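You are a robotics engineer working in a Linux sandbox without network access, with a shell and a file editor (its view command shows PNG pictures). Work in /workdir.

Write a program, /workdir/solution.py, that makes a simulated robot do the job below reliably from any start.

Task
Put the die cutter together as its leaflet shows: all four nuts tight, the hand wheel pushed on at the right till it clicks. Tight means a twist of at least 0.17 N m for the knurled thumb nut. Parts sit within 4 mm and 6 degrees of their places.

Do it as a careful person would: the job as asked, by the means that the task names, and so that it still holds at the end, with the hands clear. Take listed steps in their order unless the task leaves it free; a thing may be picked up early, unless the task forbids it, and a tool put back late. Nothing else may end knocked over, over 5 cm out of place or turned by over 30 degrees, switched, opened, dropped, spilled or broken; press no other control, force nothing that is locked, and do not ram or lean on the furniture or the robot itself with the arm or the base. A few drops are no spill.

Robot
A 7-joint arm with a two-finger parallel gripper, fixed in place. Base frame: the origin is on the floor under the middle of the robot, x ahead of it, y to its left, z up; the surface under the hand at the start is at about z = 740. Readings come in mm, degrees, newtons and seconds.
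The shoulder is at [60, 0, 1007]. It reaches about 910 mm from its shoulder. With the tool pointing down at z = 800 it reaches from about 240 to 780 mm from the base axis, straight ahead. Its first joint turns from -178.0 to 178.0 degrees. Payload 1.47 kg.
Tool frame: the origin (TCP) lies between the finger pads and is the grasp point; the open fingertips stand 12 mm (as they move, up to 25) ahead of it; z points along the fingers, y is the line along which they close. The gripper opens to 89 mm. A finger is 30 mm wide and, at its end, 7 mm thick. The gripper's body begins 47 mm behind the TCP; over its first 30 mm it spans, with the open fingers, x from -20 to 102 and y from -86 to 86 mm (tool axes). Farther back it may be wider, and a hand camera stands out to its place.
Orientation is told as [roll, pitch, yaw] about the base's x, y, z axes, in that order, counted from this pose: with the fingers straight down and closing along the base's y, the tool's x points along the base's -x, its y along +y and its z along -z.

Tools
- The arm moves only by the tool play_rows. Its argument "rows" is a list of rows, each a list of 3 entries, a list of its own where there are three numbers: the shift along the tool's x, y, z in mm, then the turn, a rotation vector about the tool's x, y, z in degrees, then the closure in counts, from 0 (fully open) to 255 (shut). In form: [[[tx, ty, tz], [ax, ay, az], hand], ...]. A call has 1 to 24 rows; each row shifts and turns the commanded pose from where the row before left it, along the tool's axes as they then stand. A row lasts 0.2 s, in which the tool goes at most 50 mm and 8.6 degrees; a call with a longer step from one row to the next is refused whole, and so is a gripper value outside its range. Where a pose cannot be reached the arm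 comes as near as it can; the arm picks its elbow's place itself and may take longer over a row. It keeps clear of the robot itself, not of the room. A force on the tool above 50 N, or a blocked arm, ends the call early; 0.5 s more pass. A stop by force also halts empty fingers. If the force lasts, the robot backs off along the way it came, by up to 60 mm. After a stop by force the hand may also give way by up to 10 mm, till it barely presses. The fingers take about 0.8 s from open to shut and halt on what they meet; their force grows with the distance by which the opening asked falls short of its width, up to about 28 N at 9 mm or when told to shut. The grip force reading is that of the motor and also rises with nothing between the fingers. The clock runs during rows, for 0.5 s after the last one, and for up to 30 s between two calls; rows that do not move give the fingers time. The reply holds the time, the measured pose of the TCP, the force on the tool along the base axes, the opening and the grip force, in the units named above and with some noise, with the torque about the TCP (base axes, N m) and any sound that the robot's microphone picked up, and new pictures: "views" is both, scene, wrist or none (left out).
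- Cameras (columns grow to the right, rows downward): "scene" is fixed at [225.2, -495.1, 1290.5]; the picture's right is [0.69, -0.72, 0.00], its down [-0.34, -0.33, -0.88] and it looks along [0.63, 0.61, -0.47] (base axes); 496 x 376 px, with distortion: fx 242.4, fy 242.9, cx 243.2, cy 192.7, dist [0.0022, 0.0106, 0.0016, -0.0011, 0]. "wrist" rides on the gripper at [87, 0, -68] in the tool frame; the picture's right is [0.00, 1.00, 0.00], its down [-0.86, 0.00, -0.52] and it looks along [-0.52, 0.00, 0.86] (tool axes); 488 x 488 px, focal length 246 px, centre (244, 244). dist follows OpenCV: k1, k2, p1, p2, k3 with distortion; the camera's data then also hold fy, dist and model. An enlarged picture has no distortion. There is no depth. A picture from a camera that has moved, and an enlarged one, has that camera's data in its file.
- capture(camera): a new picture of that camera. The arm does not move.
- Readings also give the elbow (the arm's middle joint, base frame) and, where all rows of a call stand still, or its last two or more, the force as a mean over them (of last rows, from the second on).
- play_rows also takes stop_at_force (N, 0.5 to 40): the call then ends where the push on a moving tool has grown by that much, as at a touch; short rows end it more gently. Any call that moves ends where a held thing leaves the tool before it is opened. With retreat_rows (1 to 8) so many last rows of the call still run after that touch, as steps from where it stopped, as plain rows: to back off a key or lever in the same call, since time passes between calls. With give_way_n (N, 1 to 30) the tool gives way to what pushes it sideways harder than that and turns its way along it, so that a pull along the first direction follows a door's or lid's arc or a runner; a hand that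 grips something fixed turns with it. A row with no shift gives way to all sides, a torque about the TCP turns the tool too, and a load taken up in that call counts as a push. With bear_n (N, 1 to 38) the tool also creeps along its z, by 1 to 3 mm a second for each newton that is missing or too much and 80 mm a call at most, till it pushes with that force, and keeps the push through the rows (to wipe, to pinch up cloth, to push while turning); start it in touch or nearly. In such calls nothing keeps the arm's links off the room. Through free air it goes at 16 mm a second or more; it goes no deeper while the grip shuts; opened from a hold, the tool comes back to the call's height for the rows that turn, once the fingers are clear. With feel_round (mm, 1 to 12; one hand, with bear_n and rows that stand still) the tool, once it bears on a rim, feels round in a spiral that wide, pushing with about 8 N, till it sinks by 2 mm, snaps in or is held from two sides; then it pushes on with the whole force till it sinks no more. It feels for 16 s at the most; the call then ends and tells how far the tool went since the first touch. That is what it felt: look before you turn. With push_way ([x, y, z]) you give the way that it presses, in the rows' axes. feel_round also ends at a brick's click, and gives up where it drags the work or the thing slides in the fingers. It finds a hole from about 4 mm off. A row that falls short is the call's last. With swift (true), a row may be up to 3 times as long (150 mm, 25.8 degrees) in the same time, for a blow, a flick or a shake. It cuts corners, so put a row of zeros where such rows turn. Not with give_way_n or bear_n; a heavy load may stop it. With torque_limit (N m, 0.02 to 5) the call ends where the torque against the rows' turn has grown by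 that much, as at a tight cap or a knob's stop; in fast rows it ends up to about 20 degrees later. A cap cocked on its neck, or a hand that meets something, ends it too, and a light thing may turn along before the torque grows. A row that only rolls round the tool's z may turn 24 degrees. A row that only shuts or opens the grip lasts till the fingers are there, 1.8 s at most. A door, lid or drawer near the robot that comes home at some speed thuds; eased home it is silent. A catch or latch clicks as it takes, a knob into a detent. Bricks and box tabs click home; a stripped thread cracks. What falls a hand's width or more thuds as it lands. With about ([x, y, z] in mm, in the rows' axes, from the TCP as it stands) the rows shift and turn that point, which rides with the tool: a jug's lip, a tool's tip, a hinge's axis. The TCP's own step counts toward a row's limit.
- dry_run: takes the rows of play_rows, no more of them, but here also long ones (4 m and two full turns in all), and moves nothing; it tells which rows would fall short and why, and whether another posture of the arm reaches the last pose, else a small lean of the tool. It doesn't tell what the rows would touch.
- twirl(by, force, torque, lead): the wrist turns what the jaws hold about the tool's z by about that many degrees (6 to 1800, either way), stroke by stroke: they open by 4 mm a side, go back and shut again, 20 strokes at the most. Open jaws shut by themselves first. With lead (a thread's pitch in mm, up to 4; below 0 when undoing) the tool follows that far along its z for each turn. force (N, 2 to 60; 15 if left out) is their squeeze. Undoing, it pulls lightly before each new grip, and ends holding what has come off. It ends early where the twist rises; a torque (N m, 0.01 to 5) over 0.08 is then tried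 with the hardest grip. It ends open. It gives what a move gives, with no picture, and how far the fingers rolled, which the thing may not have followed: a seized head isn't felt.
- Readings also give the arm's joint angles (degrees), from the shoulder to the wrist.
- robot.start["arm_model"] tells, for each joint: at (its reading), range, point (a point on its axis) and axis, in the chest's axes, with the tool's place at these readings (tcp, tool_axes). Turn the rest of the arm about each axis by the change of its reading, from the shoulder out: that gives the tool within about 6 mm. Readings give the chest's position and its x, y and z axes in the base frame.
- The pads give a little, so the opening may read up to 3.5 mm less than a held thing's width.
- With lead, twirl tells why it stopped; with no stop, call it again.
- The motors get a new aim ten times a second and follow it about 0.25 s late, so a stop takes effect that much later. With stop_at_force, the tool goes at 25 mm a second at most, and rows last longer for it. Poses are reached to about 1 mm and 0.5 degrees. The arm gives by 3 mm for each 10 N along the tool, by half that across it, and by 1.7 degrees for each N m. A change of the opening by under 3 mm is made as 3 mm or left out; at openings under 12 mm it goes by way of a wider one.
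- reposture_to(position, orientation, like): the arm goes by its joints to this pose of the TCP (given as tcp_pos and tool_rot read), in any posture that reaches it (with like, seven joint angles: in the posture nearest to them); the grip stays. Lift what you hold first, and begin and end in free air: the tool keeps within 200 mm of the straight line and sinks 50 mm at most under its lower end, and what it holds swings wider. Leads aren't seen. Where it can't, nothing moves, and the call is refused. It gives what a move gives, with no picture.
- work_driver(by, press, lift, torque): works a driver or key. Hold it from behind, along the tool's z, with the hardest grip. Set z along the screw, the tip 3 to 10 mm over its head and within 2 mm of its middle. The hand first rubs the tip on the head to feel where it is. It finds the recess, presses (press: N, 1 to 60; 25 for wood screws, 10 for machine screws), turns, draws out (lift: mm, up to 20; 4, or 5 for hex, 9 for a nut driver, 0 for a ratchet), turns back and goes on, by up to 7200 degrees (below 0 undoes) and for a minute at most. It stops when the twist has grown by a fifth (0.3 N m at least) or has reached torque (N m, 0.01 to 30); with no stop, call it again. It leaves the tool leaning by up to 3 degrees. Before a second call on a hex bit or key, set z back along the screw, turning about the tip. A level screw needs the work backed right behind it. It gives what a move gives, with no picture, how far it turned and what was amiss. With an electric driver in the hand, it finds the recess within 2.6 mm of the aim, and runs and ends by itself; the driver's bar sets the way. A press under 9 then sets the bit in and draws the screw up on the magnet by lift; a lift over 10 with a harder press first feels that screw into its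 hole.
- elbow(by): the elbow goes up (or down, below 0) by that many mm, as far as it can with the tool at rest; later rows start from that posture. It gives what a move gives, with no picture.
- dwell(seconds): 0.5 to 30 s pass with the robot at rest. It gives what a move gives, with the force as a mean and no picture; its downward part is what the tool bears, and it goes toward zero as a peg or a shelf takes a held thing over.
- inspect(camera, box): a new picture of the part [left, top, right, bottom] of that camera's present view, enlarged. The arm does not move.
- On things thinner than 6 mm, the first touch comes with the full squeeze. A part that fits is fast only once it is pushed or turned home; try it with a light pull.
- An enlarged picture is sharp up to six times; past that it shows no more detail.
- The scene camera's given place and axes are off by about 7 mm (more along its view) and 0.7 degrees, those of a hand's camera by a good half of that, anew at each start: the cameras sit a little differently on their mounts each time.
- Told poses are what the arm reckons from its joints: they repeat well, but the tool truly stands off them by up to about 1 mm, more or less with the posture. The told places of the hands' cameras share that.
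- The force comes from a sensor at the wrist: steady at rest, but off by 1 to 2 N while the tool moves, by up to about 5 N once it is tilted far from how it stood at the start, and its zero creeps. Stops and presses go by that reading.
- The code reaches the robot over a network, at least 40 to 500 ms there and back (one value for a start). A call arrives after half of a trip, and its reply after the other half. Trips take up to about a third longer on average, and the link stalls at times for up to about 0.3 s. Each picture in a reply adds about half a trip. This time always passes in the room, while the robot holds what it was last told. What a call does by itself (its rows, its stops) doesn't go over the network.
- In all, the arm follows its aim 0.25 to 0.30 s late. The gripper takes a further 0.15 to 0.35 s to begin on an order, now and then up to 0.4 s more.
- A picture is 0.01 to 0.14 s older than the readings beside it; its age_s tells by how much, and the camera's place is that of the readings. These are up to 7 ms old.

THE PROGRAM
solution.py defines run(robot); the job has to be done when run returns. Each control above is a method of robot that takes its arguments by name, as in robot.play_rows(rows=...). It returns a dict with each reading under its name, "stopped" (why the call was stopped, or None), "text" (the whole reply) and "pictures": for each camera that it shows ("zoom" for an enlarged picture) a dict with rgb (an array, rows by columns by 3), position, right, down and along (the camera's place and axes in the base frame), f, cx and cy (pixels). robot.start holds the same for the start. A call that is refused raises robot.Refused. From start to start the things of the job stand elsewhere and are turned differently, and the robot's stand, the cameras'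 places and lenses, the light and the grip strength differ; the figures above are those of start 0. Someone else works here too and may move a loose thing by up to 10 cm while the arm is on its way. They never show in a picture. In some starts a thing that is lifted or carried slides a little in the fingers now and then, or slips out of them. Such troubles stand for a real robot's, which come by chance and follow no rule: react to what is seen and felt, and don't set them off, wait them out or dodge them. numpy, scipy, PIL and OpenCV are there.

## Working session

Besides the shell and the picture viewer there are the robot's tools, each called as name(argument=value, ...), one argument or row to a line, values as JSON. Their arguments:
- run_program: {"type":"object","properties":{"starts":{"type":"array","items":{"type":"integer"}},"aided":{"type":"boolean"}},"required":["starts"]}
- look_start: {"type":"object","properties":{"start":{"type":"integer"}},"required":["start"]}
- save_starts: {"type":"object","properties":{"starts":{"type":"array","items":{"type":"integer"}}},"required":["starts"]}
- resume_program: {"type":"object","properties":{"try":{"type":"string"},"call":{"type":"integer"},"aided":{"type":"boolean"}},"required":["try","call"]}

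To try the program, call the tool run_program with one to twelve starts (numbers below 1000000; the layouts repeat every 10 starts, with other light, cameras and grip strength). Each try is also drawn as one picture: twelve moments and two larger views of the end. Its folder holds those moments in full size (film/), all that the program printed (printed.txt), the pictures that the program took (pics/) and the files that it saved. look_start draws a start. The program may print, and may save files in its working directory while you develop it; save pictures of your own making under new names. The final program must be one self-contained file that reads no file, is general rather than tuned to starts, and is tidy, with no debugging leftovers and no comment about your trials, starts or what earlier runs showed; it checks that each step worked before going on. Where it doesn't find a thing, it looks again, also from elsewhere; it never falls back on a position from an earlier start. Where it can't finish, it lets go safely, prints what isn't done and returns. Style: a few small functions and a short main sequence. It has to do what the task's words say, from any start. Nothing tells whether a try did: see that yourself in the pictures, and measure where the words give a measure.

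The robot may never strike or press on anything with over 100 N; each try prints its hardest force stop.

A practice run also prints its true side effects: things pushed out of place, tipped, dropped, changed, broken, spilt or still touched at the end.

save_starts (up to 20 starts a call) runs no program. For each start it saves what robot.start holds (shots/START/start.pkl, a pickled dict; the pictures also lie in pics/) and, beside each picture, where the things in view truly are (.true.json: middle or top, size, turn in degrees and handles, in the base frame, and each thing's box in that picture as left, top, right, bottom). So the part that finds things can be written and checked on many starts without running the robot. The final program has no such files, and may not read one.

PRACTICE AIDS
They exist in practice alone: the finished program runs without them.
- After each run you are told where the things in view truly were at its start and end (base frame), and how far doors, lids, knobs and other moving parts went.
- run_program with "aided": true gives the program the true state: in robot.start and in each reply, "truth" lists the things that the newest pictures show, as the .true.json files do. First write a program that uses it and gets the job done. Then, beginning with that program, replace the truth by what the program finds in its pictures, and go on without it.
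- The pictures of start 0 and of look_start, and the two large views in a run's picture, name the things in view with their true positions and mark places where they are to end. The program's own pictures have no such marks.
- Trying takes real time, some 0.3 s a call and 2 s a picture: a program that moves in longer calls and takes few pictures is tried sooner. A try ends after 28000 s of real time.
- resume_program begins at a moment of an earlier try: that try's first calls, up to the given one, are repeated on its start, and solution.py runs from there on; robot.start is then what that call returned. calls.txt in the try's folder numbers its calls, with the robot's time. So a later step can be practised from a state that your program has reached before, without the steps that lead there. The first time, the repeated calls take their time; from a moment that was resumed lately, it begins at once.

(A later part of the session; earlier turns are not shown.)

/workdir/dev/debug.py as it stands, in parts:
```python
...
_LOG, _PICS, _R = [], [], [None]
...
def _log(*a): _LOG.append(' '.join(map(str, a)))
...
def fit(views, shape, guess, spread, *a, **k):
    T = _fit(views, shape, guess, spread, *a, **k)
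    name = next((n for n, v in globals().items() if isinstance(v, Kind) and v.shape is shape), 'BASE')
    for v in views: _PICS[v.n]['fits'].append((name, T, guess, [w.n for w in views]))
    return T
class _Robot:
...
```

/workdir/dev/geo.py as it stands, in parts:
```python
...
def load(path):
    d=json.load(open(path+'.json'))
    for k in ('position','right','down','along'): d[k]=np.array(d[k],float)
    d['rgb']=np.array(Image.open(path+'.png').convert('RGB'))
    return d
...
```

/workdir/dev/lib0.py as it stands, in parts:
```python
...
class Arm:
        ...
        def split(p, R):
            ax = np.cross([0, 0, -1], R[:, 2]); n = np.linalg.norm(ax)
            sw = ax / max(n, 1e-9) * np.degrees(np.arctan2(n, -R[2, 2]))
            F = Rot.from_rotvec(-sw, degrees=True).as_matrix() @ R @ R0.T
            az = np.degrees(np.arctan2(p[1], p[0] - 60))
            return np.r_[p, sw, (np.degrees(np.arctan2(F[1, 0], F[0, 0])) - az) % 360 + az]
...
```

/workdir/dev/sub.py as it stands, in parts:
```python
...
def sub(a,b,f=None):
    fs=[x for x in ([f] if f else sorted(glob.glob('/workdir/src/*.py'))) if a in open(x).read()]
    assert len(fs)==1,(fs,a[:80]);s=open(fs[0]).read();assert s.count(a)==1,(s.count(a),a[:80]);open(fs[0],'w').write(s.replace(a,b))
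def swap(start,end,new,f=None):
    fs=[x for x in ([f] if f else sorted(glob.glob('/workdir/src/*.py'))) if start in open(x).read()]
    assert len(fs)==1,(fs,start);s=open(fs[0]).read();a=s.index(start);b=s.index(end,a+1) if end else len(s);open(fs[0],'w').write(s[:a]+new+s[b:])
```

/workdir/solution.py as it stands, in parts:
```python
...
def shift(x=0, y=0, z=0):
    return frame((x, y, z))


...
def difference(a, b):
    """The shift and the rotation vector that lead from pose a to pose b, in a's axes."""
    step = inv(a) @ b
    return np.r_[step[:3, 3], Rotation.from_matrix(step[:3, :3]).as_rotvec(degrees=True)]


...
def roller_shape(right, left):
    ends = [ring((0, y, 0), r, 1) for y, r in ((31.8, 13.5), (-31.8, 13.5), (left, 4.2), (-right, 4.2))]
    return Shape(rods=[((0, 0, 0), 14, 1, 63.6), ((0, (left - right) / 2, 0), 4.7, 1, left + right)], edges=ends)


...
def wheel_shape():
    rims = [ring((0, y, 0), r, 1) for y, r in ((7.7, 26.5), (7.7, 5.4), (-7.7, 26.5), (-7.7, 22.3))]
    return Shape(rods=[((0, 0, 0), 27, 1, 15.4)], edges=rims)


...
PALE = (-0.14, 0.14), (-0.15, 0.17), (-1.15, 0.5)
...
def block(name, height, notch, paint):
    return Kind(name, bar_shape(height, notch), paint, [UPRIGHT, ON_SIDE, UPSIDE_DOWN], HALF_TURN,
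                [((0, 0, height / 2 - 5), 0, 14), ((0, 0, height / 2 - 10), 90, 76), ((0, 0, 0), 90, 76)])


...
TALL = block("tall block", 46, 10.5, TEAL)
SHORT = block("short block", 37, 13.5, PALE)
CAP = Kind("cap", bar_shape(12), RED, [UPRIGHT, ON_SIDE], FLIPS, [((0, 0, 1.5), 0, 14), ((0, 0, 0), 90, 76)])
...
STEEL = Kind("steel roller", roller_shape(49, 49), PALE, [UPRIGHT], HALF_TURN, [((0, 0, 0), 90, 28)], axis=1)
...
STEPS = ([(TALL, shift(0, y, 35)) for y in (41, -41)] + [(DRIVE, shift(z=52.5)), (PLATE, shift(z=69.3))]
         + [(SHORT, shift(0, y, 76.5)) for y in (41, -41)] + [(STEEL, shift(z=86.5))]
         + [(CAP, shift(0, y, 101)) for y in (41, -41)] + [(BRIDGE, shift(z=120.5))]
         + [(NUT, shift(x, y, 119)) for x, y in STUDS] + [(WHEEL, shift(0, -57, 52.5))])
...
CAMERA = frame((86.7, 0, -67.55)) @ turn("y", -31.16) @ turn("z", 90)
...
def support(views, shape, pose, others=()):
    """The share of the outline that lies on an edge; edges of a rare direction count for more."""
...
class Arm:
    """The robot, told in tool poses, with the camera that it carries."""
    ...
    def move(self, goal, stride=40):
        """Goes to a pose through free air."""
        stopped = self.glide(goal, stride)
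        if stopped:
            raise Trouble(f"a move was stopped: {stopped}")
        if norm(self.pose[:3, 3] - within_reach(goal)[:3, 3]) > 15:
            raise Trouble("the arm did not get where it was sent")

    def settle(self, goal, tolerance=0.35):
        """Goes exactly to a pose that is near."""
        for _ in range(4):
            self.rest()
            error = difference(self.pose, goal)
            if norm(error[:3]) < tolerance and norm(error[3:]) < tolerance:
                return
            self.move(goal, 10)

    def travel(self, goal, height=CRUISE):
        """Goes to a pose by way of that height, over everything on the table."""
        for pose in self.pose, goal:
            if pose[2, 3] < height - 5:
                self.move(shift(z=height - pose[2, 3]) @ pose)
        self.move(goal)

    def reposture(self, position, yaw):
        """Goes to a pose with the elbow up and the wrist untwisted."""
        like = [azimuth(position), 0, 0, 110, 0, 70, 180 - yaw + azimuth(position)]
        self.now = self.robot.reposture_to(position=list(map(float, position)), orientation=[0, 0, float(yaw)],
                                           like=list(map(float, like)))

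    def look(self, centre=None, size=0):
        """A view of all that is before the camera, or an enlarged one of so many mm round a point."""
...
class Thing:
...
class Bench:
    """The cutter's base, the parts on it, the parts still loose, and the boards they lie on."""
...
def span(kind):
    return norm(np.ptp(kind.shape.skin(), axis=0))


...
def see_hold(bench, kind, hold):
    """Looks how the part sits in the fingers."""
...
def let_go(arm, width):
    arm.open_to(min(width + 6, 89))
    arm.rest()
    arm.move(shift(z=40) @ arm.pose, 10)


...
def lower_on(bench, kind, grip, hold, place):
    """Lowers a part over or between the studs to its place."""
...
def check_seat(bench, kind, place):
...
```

```bash
cd /workdir && cat src/9_job.py dev/debug.py dev/build.py dev/sub.py dev/common.py dev/ov.py
```

```text
# ------------------------------------------------------------------ taking a part

def above(place, yaw, aside=0.0):
    """A pose for looking at a place from over everything on the table."""
    return within_reach(tool_pose((*place[:2], CRUISE), yaw) @ shift(y=aside))


def span(kind):
    return norm(np.ptp(kind.shape.skin(), axis=0))


def examine(bench, thing):
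    """Looks closely at a thing from two sides; gives what is truly there, and the views."""
    arm, kind, views = bench.arm, thing.kind, []
    for turned, aside in (135, -45), (225, -45):
        arm.travel(above(thing.place, azimuth(thing.place) + turned, aside))
        views.append(arm.look(thing.place, span(kind) + 45))
    return bench.search(kind, views, thing.place, 24), views


def locate(bench, kind):
    """Finds a loose part of that kind: where it was last seen, else near there, else anywhere."""
    arm = bench.arm
    arm.open_to(89)
    for attempt in range(4):
        known = [thing for thing in bench.loose if thing.kind is kind]
        if known:
            thing = known[0]
            bench.loose.remove(thing)
            found, views = examine(bench, thing)
            if found.score < SURE:
                wide = []
                for turned in 270, 180, 90:
                    arm.travel(shift(z=50) @ above(thing.place, azimuth(thing.place) + turned))
                    wide.append(arm.look())
                found, views = examine(bench, bench.search(kind, wide, thing.place, 140))
            if found.score >= SURE:
                return found, views
        bench.take_stock(sweep(arm))
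    raise Trouble(f"the {kind.name} was not found")


def take(bench, thing, views, grip, part):
    """Takes the thing with that grip and lifts it; gives its pose in the tool's frame."""
    arm, kind = bench.arm, thing.kind
    arm.open_to(grip.opening)
    arm.travel(shift(z=50) @ part @ grip.pose)
    view = arm.look(thing.place, span(kind) + 30)
    seen = bench.refine(kind, part, views + [view], (2, 1.5, 1, 1))
    if likeness([view], kind, seen.pose, bench.table, bench.machine()) < 0.6 * thing.score:
        raise Trouble(f"the {kind.name} has moved")
    tool = seen.pose @ grip.pose
    arm.move(shift(z=35) @ tool)
    stopped = arm.glide(tool, 4, stop_at_force=8)
    if stopped and arm.pose[2, 3] < tool[2, 3] + 2.5:
        tool = shift(z=arm.pose[2, 3] + 1 - tool[2, 3]) @ tool
    elif stopped:
        raise Trouble(f"the hand met something on its way to the {kind.name}")
    arm.settle(tool, 0.7)
    hold = inv(arm.pose) @ seen.pose
    arm.open_to(0)
    arm.rest()
    if not -4.5 < arm.width - grip.width < 2.5:
        raise Trouble(f"the fingers missed the {kind.name}")
    arm.move(shift(z=50) @ tool, 12)
    return hold


def see_hold(bench, kind, hold):
    """Looks how the part sits in the fingers."""
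    arm = bench.arm
    view = arm.look((arm.pose @ hold)[:3, 3], span(kind) + 15)
    tool = view.told @ inv(CAMERA)
    guesses = [tool @ hold]
    poses = [fit([view], kind.shape, guess, [1, 1, 1, 3, 3, 3], (4, 3, 2, 1.5, 1, 0.7, 0.7)) for guess in guesses]
    best = max(poses, key=lambda pose: support([view], kind.shape, pose))
    return inv(tool) @ best


def let_go(arm, width):
    arm.open_to(min(width + 6, 89))
    arm.rest()
    arm.move(shift(z=40) @ arm.pose, 10)


def put_down(bench, kind, grip, hold, goal):
    arm = bench.arm
    arm.travel(shift(z=60) @ goal @ inv(hold), CRUISE + 55)
    tool = goal @ inv(see_hold(bench, kind, hold))
    arm.move(shift(z=7) @ tool, 15)
    arm.glide(shift(z=-2) @ tool, 1, stop_at_force=3)
    let_go(arm, grip.width + 6)
    bench.loose.insert(0, Thing(kind, goal))


def fetch(bench, kind, seat):
    """Gets a part into the hand, ready for its seat, if need be by way of a free spot on the table."""
    for _ in range(5):
        thing, views = locate(bench, kind)
        plan = plan_fitting(bench, thing, seat) or plan_transfer(bench, thing)
        if not plan:
            raise Trouble(f"the {kind.name} cannot be reached")
        grip, part, goal = plan
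        hold = take(bench, thing, views, grip, part)
        if goal is None:
            return grip, hold
        put_down(bench, kind, grip, hold, goal)
    raise Trouble(f"the {kind.name} could not be stood upright")


# ------------------------------------------------------------------ fitting a part

def see_base(bench, kind, hold):
    """Where the base stands as seen from the arm's present posture."""
    arm = bench.arm
    view = arm.look(apply(bench.base, 90 * UP), 170)
    others = bench.machine()[1:] + [(kind.shape, arm.pose @ hold)]
    return fit([view], BASE, bench.base, [0.4, 0.4, 0.1, 0.01, 0.01, 0.1], (2, 1.5, 1, 0.7), others)


def line_up(bench, kind, hold, place):
    """Holds the part just over the studs; gives its hold and the tool's pose for that place on the base."""
    arm = bench.arm
    rise = STUD_TOP + 10 - apply(place, kind.shape.skin())[:, 2].min()
    arm.travel(shift(z=rise) @ bench.base @ place @ inv(hold), CRUISE + 55)
    hold = see_hold(bench, kind, hold)
    base = see_base(bench, kind, hold)
    return hold, base @ place @ inv(hold), rise - 10


def lower_on(bench, kind, grip, hold, place):
    """Lowers a part over or between the studs to its place."""
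    arm = bench.arm
    hold, tool, entry = line_up(bench, kind, hold, place)
    short = shortfall(tool, grip.width, bench.cloud(bench.base[:3, 3]))
    arm.move(shift(z=entry + 3) @ tool, 5)
    arm.settle(shift(z=entry + 3) @ tool)
    if arm.glide(shift(z=entry - 5) @ tool, 1, stop_at_force=4):
        raise Trouble("caught on the studs")
    arm.glide(shift(z=short + 3) @ tool, 4, stop_at_force=8)
    arm.glide(shift(z=short or -1) @ tool, 1, stop_at_force=4)
    if arm.pose[2, 3] - tool[2, 3] > short + 3:
        raise Trouble("stuck")
    let_go(arm, grip.width)


def check_seat(bench, kind, place):
    arm, seat = bench.arm, bench.base @ place
    arm.travel(above(seat[:3, 3], 180))
    arm.open_to(89)
    view = arm.look(seat[:3, 3], span(kind) + 30)
    pose = fit([view], kind.shape, seat, [1, 1, 1, 3, 3, 3], (4, 3, 2, 1.5, 1, 1), bench.machine())
    return difference(seat, pose), support([view], kind.shape, pose, bench.machine())


def run(robot):
    arm = Arm(robot)
    arm.reposture((400, -200, 1000), 60)
    bench = Bench(arm)
    for kind, place in STEPS[:10]:
        grip, hold = fetch(bench, kind, bench.base @ place)
        lower_on(bench, kind, grip, hold, place)
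        check_seat(bench, kind, place)
        bench.fitted.append(Thing(kind, bench.base @ place))


# ======================= practice only
import pickle as _pk, time as _tm, traceback as _tb
np.set_printoptions(precision=1, suppress=True, linewidth=200)
_LOG, _PICS, _R = [], [], [None]
def _p6(T): return np.r_[T[:3, 3], Rotation.from_matrix(T[:3, :3]).as_euler('xyz', degrees=True)]
def _show(x):
    if isinstance(x, np.ndarray): return str(_p6(x)) if x.shape == (4, 4) else str(x) if x.size < 13 else f'<{x.shape}>'
    if isinstance(x, Thing): return f'{x.kind.name}{_p6(x.pose)}s{x.score:.2f}'
    if isinstance(x, Kind): return x.name
    if isinstance(x, Grip): return f'grip(w{x.width} b{x.bite:.1f} {_p6(x.pose)})'
    if isinstance(x, View): return f'v{x.n}'
    if isinstance(x, (list, tuple)): return '(' + ' '.join(map(_show, x[:16])) + ')'
    if isinstance(x, (float, np.floating)): return f'{x:.2f}'
    if isinstance(x, (Bench, Arm, Shape, Relief)): return ''
    return str(x)
def _log(*a): _LOG.append(' '.join(map(str, a)))
def _trace(owner, name, args=True):
    f = owner[name] if isinstance(owner, dict) else getattr(owner, name)
    def g(*a, **k):
        t = _tm.process_time()
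        try: r = f(*a, **k)
        except Trouble as e:
            _log(f'! {name}', 'TROUBLE', e); raise
        _log(f'> {name}', _show(a) if args else '', '=>', _show(r), f'cpu{_tm.process_time() - t:.0f}')
        return r
    owner.__setitem__(name, g) if isinstance(owner, dict) else setattr(owner, name, g)
_vi = View.__init__
def _view(self, picture, width, mount):
    _vi(self, picture, width, mount); self.n = len(_PICS)
    _PICS.append(dict(pic=picture, width=width, mount=mount, fits=[])); _log('  view', self.n)
View.__init__ = _view
_fit = fit
def fit(views, shape, guess, spread, *a, **k):
    T = _fit(views, shape, guess, spread, *a, **k)
    name = next((n for n, v in globals().items() if isinstance(v, Kind) and v.shape is shape), 'BASE')
    for v in views: _PICS[v.n]['fits'].append((name, T, guess, [w.n for w in views]))
    return T
class _Robot:
    def __init__(s, r): s.r, s.start, s.Refused, s.n = r, r.start, r.Refused, 0
    def __getattr__(s, name):
        def call(**k):
            r = getattr(s.r, name)(**k); s.n += 1
            if 'tcp_pos' in r:
                o = {a: b for a, b in k.items() if a not in ('rows', 'views')}
                snd = [l for l in r['text'].split('\n') if 'sound' in l or 'hear' in l]
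                _log(f'  #{s.n} t{r["t"]:.0f}', name[:5], len(k.get('rows', ())), o or '', r['tcp_pos'], r['tool_rot'], 'F', r['wrist_force'], 'w', r['width'],
                     ('STOP ' + r['stopped'][:90]) if r['stopped'] else '', *snd, '| J', [round(j) for j in r['joint angles']])
            if name not in ('play_rows', 'inspect', 'capture', 'reposture_to') or set(k) - {'rows', 'views', 'stop_at_force', 'camera', 'box', 'position', 'orientation', 'like'}: _log('  TEXT', r['text'].replace('\n', ' | '))
            return r
        return call
for _n in TRACE: 
    if _n in globals(): _trace(globals(), _n)
_trace(Bench, 'search')
_ts = Bench.take_stock
def _stock(self, views):
    _R[0] = self; _ts(self, views); _log('> stock', *[_show(t) + '\n     ' for t in self.loose])
Bench.take_stock = _stock
_run = run
def run(robot):
    try: _run(_Robot(robot))
    except Exception: _log(_tb.format_exc()); print(_tb.format_exc()[-300:])
    open('log.txt', 'w').write('\n'.join(_LOG) + '\n')
    b = _R[0]
    _pk.dump(dict(pics=_PICS, base=b and b.base, table=b and b.table, mount=b and b.arm.mount), open('log.pkl', 'wb'))
import glob,sys
s=''.join(open(f).read() for f in sorted(glob.glob('/workdir/src/*.py')))
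if 'final' not in sys.argv:
    for f in sys.argv[1:]: s+='\n'+open(f).read()
    s+='\nTRACE="find_base plan_fitting plan_transfer take see_hold see_base put_down shortfall lower_on check_seat screw_on push_on".split()\n'+open('/workdir/dev/debug.py').read()
open('/workdir/solution.py','w').write(s);compile(s,'s','exec')
import glob
def sub(a,b,f=None):
    fs=[x for x in ([f] if f else sorted(glob.glob('/workdir/src/*.py'))) if a in open(x).read()]
    assert len(fs)==1,(fs,a[:80]);s=open(fs[0]).read();assert s.count(a)==1,(s.count(a),a[:80]);open(fs[0],'w').write(s.replace(a,b))
def swap(start,end,new,f=None):
    fs=[x for x in ([f] if f else sorted(glob.glob('/workdir/src/*.py'))) if start in open(x).read()]
    assert len(fs)==1,(fs,start);s=open(fs[0]).read();a=s.index(start);b=s.index(end,a+1) if end else len(s);open(fs[0],'w').write(s[:a]+new+s[b:])
import sys,pickle,glob,json,os,time
from PIL import Image, ImageDraw
for f in sorted(glob.glob('/workdir/src/*.py')): exec(compile(open(f).read(),f,'exec'))
np.set_printoptions(precision=2,suppress=True,linewidth=170)
def draw(view,items,scale=1.5,col=(255,0,255)):
    im=cv2.resize(view.image.astype(np.uint8),None,fx=scale,fy=scale,interpolation=cv2.INTER_CUBIC)
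    for k,(shape,T) in enumerate(items):
        P=apply(T,shape.outline(apply(inv(T),view.eye))[:,:3]);P=P[view.shows(P,items[:k]+items[k+1:])]
        for u in (view.project(P)+.5)*scale-.5: cv2.circle(im,(int(u[0]*16),int(u[1]*16)),14,col,-1,cv2.LINE_AA,4)
    return im
def sheet(ims,cols,path='/workdir/tmp/m.png'):
    ims=list(ims)
    while len(ims)%cols: ims.append(ims[0]*0)
    Image.fromarray(np.vstack([np.hstack(ims[i:i+cols]) for i in range(0,len(ims),cols)])).save(path)
def truth(s):
    seen={}
    for f in glob.glob(f'/workdir/shots/{s%10}/pics/*.true.json')+glob.glob(f'/workdir/shots/{s%10+10}/pics/*.true.json'):
        for t in json.load(open(f))['things']:
            if 'centre' in t and not any(k[0]==t['name'] and norm(np.subtract(k[1],t['centre']))<15 for k in seen): seen[(t['name'],tuple(t['centre']))]=t
    return list(seen.values())
B0={0:(565,31),1:(609,-20),2:(609,76),3:(609,80),4:(565,-68),5:(565,-20),6:(561,132),7:(609,-20),8:(565,32),9:(565,84)}
STARTS=[0,1,2,3,4,5,6,7,8,9,11,17]
exec(open('/workdir/dev/common.py').read())
d=pickle.load(open(f'runs/{sys.argv[1]}/log.pkl','rb'));ims=[]
for i in eval(sys.argv[2]):
    p=d['pics'][i];v=View(p['pic'],p['width'],d['mount']);last={}
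    for name,T,g,vs in p['fits']:
        sh=BASE if name=='BASE' else globals()[name].shape
        sc=support([v],sh,T)
        if sc>last.get(name,(-1,))[0]: last[name]=(sc,sh,T)
    im=draw(v,[x[1:] for x in last.values()] if len(sys.argv)<6 else [],float(sys.argv[4]) if len(sys.argv)>4 else 1);cv2.putText(im,str(i),(4,16),0,.6,(255,255,0));ims.append(im)
sheet(ims,int(sys.argv[3]))
```

View /workdir/start0/pics/000_scene.png

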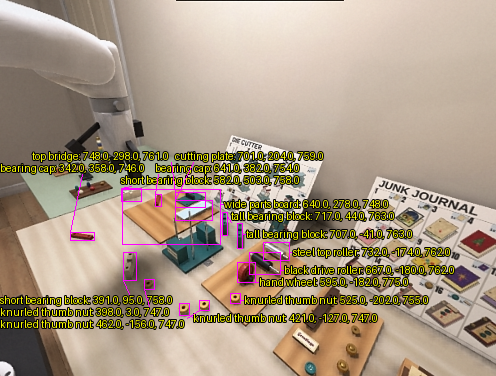

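```bash
cd /workdir && ls runs/009_start0 runs/009_start0/film pics | head -60; ls tmp | head -80; grep -v "^  view" runs/009_start0/log.txt | tail -42 | cut -c1-230
```

```text
pics:

runs/009_start0:
calls.txt
film
film.png
log.pkl
log.txt
pics
printed.txt
solution.py

runs/009_start0/film:
00_0s.png
01_22s.png
02_50s.png
03_75s.png
04_112s.png
05_176s.png
06_234s.png
07_297s.png
08_367s.png
09_457s.png
10_565s.png
11_691s.png
cal.pkl
cal0.pkl
cal2.pkl
m.png
m2.png
o1
o2
s0.png
stock0.pkl
stock1.pkl
stock2.pkl
stock3.pkl
stock4.pkl
stock5.pkl
stock6.pkl
stock7.pkl
stock8.pkl
stock9.pkl
w0.png
w1.png
  #397 t653 play_ 9 {'stop_at_force': 8} [731.2, -172.1, 780.8] [-0.1, 0.1, 89.3] F [-0.1, 0.2, 0.1] w 41.6  | J [9, 69, -50, 57, 48, 72, 58]
  #398 t655 play_ 2  [731.2, -172.3, 781.0] [-0.1, 0.1, 89.3] F [-0.2, 0.0, 0.1] w 41.6  | J [9, 69, -50, 57, 48, 72, 58]
  #399 t657 play_ 1  [731.2, -172.2, 781.0] [-0.1, 0.1, 89.3] F [0.1, 0.0, 0.1] w 27.6  | J [9, 69, -50, 57, 48, 72, 58]
  #400 t658 play_ 2  [731.2, -172.2, 781.0] [-0.2, 0.1, 89.3] F [0.2, -0.6, 0.0] w 27.6  | J [9, 69, -50, 57, 48, 72, 58]
  #401 t660 play_ 5  [731.7, -172.9, 831.2] [0.1, 0.0, 89.2] F [0.0, 0.0, -3.5] w 27.6  | J [8, 65, -50, 54, 46, 78, 60]
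> take ( steel roller[ 730.6 -172.8  761.4   -0.4   -0.    -0.7]s0.80 (v66 v67) grip(w28 b7.2 [  0.    0.   19.8 180.    0.   90. ]) [ 730.6 -172.8  761.4    0.4    0.   179.3]) => [  0.5  -0.1  19.9 179.9   0.1  90.1] cpu0
  #402 t662 play_ 4  [718.0, -169.3, 959.1] [0.2, 0.0, 89.2] F [-0.3, -0.1, -3.9] w 27.6  | J [5, 57, -51, 44, 40, 92, 63]
  #403 t667 play_ 24  [572.5, 22.3, 960.8] [0.0, 0.1, -96.9] F [-0.2, 0.1, -3.0] w 27.6  | J [36, 10, -36, 108, 7, 64, -86]
  #404 t668 play_ 1  [566.2, 30.1, 960.4] [-0.1, 0.1, -90.1] F [0.0, 0.2, -3.3] w 27.6  | J [37, 9, -35, 109, 6, 64, -91]
  #405 t670 play_ 2  [565.5, 29.8, 907.5] [-0.1, 0.1, -89.6] F [-0.4, -0.1, -3.3] w 27.6  | J [35, 12, -34, 114, 9, 56, -93]
  #406 t671 play_ 1  [565.4, 29.9, 907.4] [-0.1, 0.1, -89.6] F [-0.3, 0.0, -3.4] w 27.6  | J [35, 12, -34, 114, 9, 56, -93]
> see_hold ( steel roller [  0.5  -0.1  19.9 179.9   0.1  90.1]) => [   0.7    0.1   19.2 -178.     0.1   90.2] cpu0
  #408 t672 play_ 1  [565.4, 29.9, 907.4] [-0.1, 0.1, -89.6] F [-0.4, -0.1, -3.4] w 27.6  | J [35, 12, -34, 114, 9, 56, -93]
> see_base ( steel roller [   0.7    0.1   19.2 -178.     0.1   90.2]) => [564.5  31.1 740.    0.   -0.    0.1] cpu0
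> shortfall ([ 564.4   31.1  845.7 -179.9    2.    90.3] 28 <(16445, 3)>) => 0.00 cpu0
  #410 t674 play_ 2  [565.2, 32.2, 899.3] [0.2, -1.8, -89.6] F [-0.3, 0.0, -3.2] w 27.6  | J [36, 13, -34, 115, 7, 54, -91]
  #411 t675 play_ 2  [565.1, 31.9, 899.3] [0.2, -1.8, -89.6] F [-0.2, 0.0, -3.3] w 27.6  | J [36, 13, -34, 115, 7, 54, -91]
  #412 t676 play_ 1  [565.7, 31.3, 899.3] [-0.2, -2.2, -89.6] F [-0.4, -0.1, -3.4] w 27.6  | J [36, 14, -34, 114, 6, 55, -91]
  #413 t678 play_ 2  [565.8, 31.2, 899.3] [-0.2, -2.2, -89.6] F [-0.3, -0.1, -3.4] w 27.6  | J [36, 14, -34, 114, 6, 55, -91]
  #414 t679 play_ 1  [564.2, 31.2, 899.1] [-0.2, -2.2, -89.6] F [-0.1, 0.1, -3.2] w 27.6  | J [36, 13, -34, 115, 6, 55, -91]
  #415 t680 play_ 2  [564.3, 31.1, 899.1] [-0.2, -2.2, -89.6] F [-0.2, 0.1, -3.2] w 27.6  | J [36, 13, -34, 115, 6, 55, -91]
  #416 t681 play_ 1  [565.3, 31.2, 898.9] [-0.2, -1.5, -90.1] F [-0.2, 0.2, -3.2] w 27.6  | J [36, 13, -34, 115, 7, 55, -91]
  #417 t682 play_ 2  [565.2, 31.3, 898.9] [-0.2, -1.5, -90.1] F [-0.1, 0.2, -3.2] w 27.6  | J [36, 13, -34, 115, 7, 55, -91]
  #418 t683 play_ 1  [565.7, 30.9, 900.0] [0.1, -1.8, -89.6] F [-0.1, 0.1, -3.4] w 27.6  | J [36, 13, -34, 115, 7, 54, -91]
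  #419 t686 play_ 9 {'stop_at_force': 4} [564.3, 32.4, 890.9] [-0.2, -2.2, -89.6] F [-0.3, 0.1, -3.4] w 27.6  | J [39, 14, -36, 115, 8, 54, -92]
  #420 t689 play_ 11 {'stop_at_force': 8} [565.9, 30.2, 849.7] [-0.2, -1.9, -89.5] F [-0.6, -0.3, -1.1] w 27.6  | J [37, 19, -34, 117, 12, 48, -95]
  #421 t691 play_ 6 {'stop_at_force': 4} [565.6, 30.5, 849.7] [-0.3, -2.0, -89.5] F [-0.7, 0.1, -1.1] w 27.6 STOP stopped in row 4: the force on the tool changed by as much as was asked; the commanded pos | J [37, 19, -34, 117, 11
! lower_on TROUBLE stuck
Traceback (most recent call last):
  File "solution.py", line 1099, in run
    try: _run(_Robot(robot))
         ~~~~^^^^^^^^^^^^^^^
  File "solution.py", line 1033, in run
    lower_on(bench, kind, grip, hold, place)
    ~~~~~~~~^^^^^^^^^^^^^^^^^^^^^^^^^^^^^^^^
  File "solution.py", line 1060, in g
    try: r = f(*a, **k)
             ~^^^^^^^^^
  File "solution.py", line 1014, in lower_on
    raise Trouble("stuck")
<run_path>.Trouble: stuck
```

```bash
cd /workdir && tail -3 runs/009_start0/calls.txt | cut -c1-200; head -5 runs/009_start0/calls.txt | cut -c1-200; cat runs/009_start0/printed.txt | tail -30 | cut -c1-200; grep "^>" runs/009_start0/log.txt | grep -E "see_hold|check_seat|see_base" | cut -c1-170
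```

```text
419 686.0 s play_rows
420 689.1 s play_rows
421 690.8 s play_rows
1 5.6 s reposture_to
2 7.3 s play_rows
3 8.4 s play_rows
4 8.7 s capture
5 10.5 s play_rows
on.py", line 1033, in run
    lower_on(bench, kind, grip, hold, place)
    ~~~~~~~~^^^^^^^^^^^^^^^^^^^^^^^^^^^^^^^^
  File "solution.py", line 1060, in g
    try: r = f(*a, **k)
             ~^^^^^^^^^
  File "solution.py", line 1014, in lower_on
    raise Trouble("stuck")
<run_path>.Trouble: stuck

> see_hold ( tall block [   0.     0.4   37.9 -179.8    0.2   -0.1]) => [  0.    0.2  37.8 179.5  -0.4   0.1] cpu0
> see_base ( tall block [  0.    0.2  37.8 179.5  -0.4   0.1]) => [564.8  31.  740.    0.   -0.    0.2] cpu0
> check_seat ( tall block [ 0. 41. 35.  0.  0.  0.]) => ([ 0.8  0.1  0.2 -0.1  0.3  0.7] 0.82) cpu0
> see_hold ( tall block [ -0.1  -0.1  37.8 180.    0.   -0.4]) => [  0.3   0.1  37.6 179.8  -0.2   0.3] cpu0
> see_base ( tall block [  0.3   0.1  37.6 179.8  -0.2   0.3]) => [564.4  30.8 740.1   0.   -0.    0.1] cpu0
> check_seat ( tall block [  0. -41.  35.   0.   0.   0.]) => ([-0.3  0.4  0.5 -0.1  0.2 -0.1] 0.80) cpu0
> see_hold ( drive roller [ -0.   -0.1  19.6 179.7  -0.3 -90.1]) => [  0.2   0.   19.1 177.5  -0.3 -89.9] cpu0
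> see_base ( drive roller [  0.2   0.   19.1 177.5  -0.3 -89.9]) => [564.7  30.7 740.    0.   -0.    0.2] cpu0
> check_seat ( drive roller [ 0.   0.  52.5  0.   0.   0. ]) => ([ 0.7  0.2  0.1  0.6  0.  -0.5] 0.73) cpu0
> see_hold ( cutting plate [ -0.2   0.3  15.9 179.8   0.2   0.4]) => [ -0.5   0.1  16.4 180.   -0.3   0.3] cpu0
> see_base ( cutting plate [ -0.5   0.1  16.4 180.   -0.3   0.3]) => [564.8  30.9 740.    0.   -0.    0.2] cpu0
> check_seat ( cutting plate [ 0.   0.  69.3  0.   0.   0. ]) => ([ 1.6  0.1  0.3  0.3 -0.   0.2] 0.84) cpu0
> see_hold ( short block [  -3.    -0.2   29.7  179.9   15.  -179.9]) => [  -3.    -0.1   30.1  179.6   14.8 -179.9] cpu0
> see_hold ( short block [   0.4    0.3   33.3 -180.    -0.1    0.1]) => [   0.3   -0.3   33.5 -178.4    0.     0.1] cpu0
> see_base ( short block [   0.3   -0.3   33.5 -178.4    0.     0.1]) => [564.6  31.1 740.    0.   -0.    0.2] cpu0
> check_seat ( short block [ 0.  41.  76.5  0.   0.   0. ]) => ([-0.1 -0.1  0.7  0.1 -0.2  0.2] 0.82) cpu0
> see_hold ( short block [  -0.     0.3   33.4 -179.8   -0.1    0.2]) => [   0.5   -0.2   33.9 -179.    -0.1    0.2] cpu0
> see_base ( short block [   0.5   -0.2   33.9 -179.    -0.1    0.2]) => [564.2  30.9 740.    0.   -0.    0.1] cpu0
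> check_seat ( short block [  0.  -41.   76.5   0.    0.    0. ]) => ([ 0.6  0.9  0.4  0.  -0.2 -0. ] 0.83) cpu0
> see_hold ( steel roller [  0.5  -0.1  19.9 179.9   0.1  90.1]) => [   0.7    0.1   19.2 -178.     0.1   90.2] cpu0
> see_base ( steel roller [   0.7    0.1   19.2 -178.     0.1   90.2]) => [564.5  31.1 740.    0.   -0.    0.1] cpu0
```

View /workdir/runs/009_start0/film/11_691s.png

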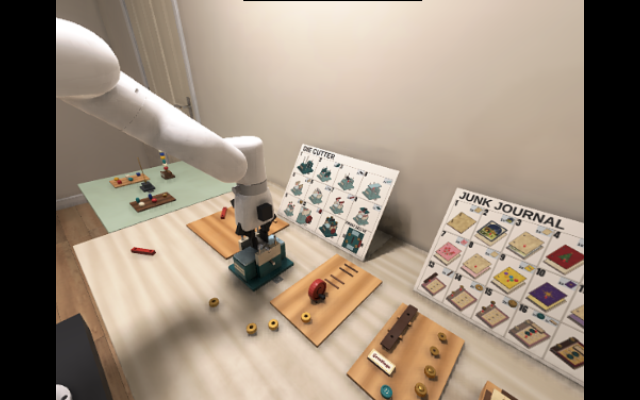

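```bash
cd /workdir && cat > tmp/e1.py <<'EOF'
exec(open('/workdir/dev/sub.py').read())
sub("((31.8, 13.5), (-31.8, 13.5), (left, 4.2), (-right, 4.2))","((31.7, 13.85), (-31.7, 13.85), (left, 4.55), (-right, 4.55))")
sub("((7.7, 26.5), (7.7, 5.4), (-7.7, 26.5), (-7.7, 22.3))","((7.6, 26.85), (7.7, 5.4), (-7.6, 26.85), (-7.7, 22.3))")
sub('block("short block", 37, 13.5, PALE)','block("short block", 37, 10.5, PALE)')
sub("(STEEL, shift(z=86.5))","(STEEL, shift(z=89.5))")
swap("    def settle(","    def travel(",'''    def settle(self, goal):
        """Goes to a pose that is near, and once more if it ends far off."""
        for _ in range(3):
            if np.abs(difference(self.pose, goal)).max() < 0.8:
                return
            self.move(goal, 10)

''')
sub("arm.settle(tool, 0.7)","arm.settle(tool)")
swap("def see_hold(","def let_go(",'''def see_hold(bench, kind, hold):
    """Looks how the part sits in the fingers: it can slide along the pads and swivel between them."""
    arm = bench.arm
    view = arm.look((arm.pose @ hold)[:3, 3], span(kind) + 15)
    tool, across = view.told @ inv(CAMERA), np.abs(hold[1, :3])
    spread = np.r_[2 - 1.7 * across, 0.15 + 3 * across]
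    guesses = [tool @ hold]
    poses = [fit([view], kind.shape, guess, spread, (4, 3, 2, 1.5, 1, 0.7, 0.7)) for guess in guesses]
    best = max(poses, key=lambda pose: support([view], kind.shape, pose))
    return inv(tool) @ best


''')
swap("def run(robot)",None,'''def assemble(bench):
    for kind, place in STEPS[len(bench.fitted):10]:
        grip, hold = fetch(bench, kind, bench.base @ place)
        lower_on(bench, kind, grip, hold, place)
        check_seat(bench, kind, place)
        bench.fitted.append(Thing(kind, bench.base @ place))


def run(robot):
    arm = Arm(robot)
    arm.reposture((400, -200, 1000), 60)
    assemble(Bench(arm))
''')
sub("    arm.move(shift(z=entry + 3) @ tool, 5)\n    arm.settle(","    arm.settle(")
EOF
python tmp/e1.py
python - <<'EOF'
s=open('/workdir/dev/debug.py').read()
s=s.replace("_run = run\n",'''_STATES, _N = {}, [None]
def _name(kind): return next(n for n, v in globals().items() if v is kind)
def _snap(b, **more):
    _STATES[_N[0].n + _OFF] = dict(base=b.base, table=b.table, mount=b.arm.mount, offset=b.arm.offset, closure=b.arm.closure, boards=b.boards.astype(np.int16),
        loose=[(_name(t.kind), t.pose, t.score) for t in b.loose], fitted=[(_name(t.kind), t.pose, t.score) for t in b.fitted], **more)
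    _log('= state', _N[0].n + _OFF, len(b.fitted))
_fetch = fetch
def fetch(bench, kind, *a):
    _snap(bench); return _fetch(bench, kind, *a)
_as = assemble
def assemble(bench):
    try: _as(bench)
    finally: _snap(bench)
_OFF = 0
if '_RESUME' in globals():
    _OFF = _RESUME[0]; _S = _pk.loads(_RESUME[1])
    def _init(self, arm):
        self.arm, self.base, self.table, self.boards = arm, _S['base'], _S['table'], _S['boards'].astype(float)
        arm.mount, arm.offset, arm.closure = _S['mount'], _S['offset'], _S['closure']; _R[0] = self
        self.loose, self.fitted = [[Thing(globals()[n], p, s) for n, p, s in _S[k]] for k in ('loose', 'fitted')]
        self.ghosts = []
        Arm.reposture = _rp
    Bench.__init__ = _init; _rp = Arm.reposture; Arm.reposture = lambda *a: None
_run = run
''').replace("    try: _run(_Robot(robot))","    _N[0] = _Robot(robot)\n    try: _run(_N[0])").replace("mount=b and b.arm.mount)","mount=b and b.arm.mount, states=_STATES)").replace("#{s.n} ","#{s.n + _OFF} ")
open('/workdir/dev/debug.py','w').write(s)
open('/workdir/dev/build.py','w').write('''import glob,sys,pickle
s=''.join(open(f).read() for f in sorted(glob.glob('/workdir/src/*.py')))
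if 'final' not in sys.argv:
    for f in sys.argv[1:]:
        if '@' in f:
            r,c=f.split('@');st=pickle.load(open(f'/workdir/runs/{r}/log.pkl','rb'))['states']
            s+=f'\\n_RESUME=({c},{pickle.dumps(st[int(c)])!r})\\n'
        else: s+='\\n'+open(f).read()
    s+='\\nTRACE="'+open('/workdir/dev/trace.txt').read().strip()+'".split()\\n'+open('/workdir/dev/debug.py').read()
open('/workdir/solution.py','w').write(s);compile(s,'s','exec')
''')
open('/workdir/dev/trace.txt','w').write('find_base plan_fitting plan_transfer take see_hold see_base put_down shortfall lower_on check_seat screw_on push_on locate')
EOF
python dev/build.py
```

```text
(no output)
```

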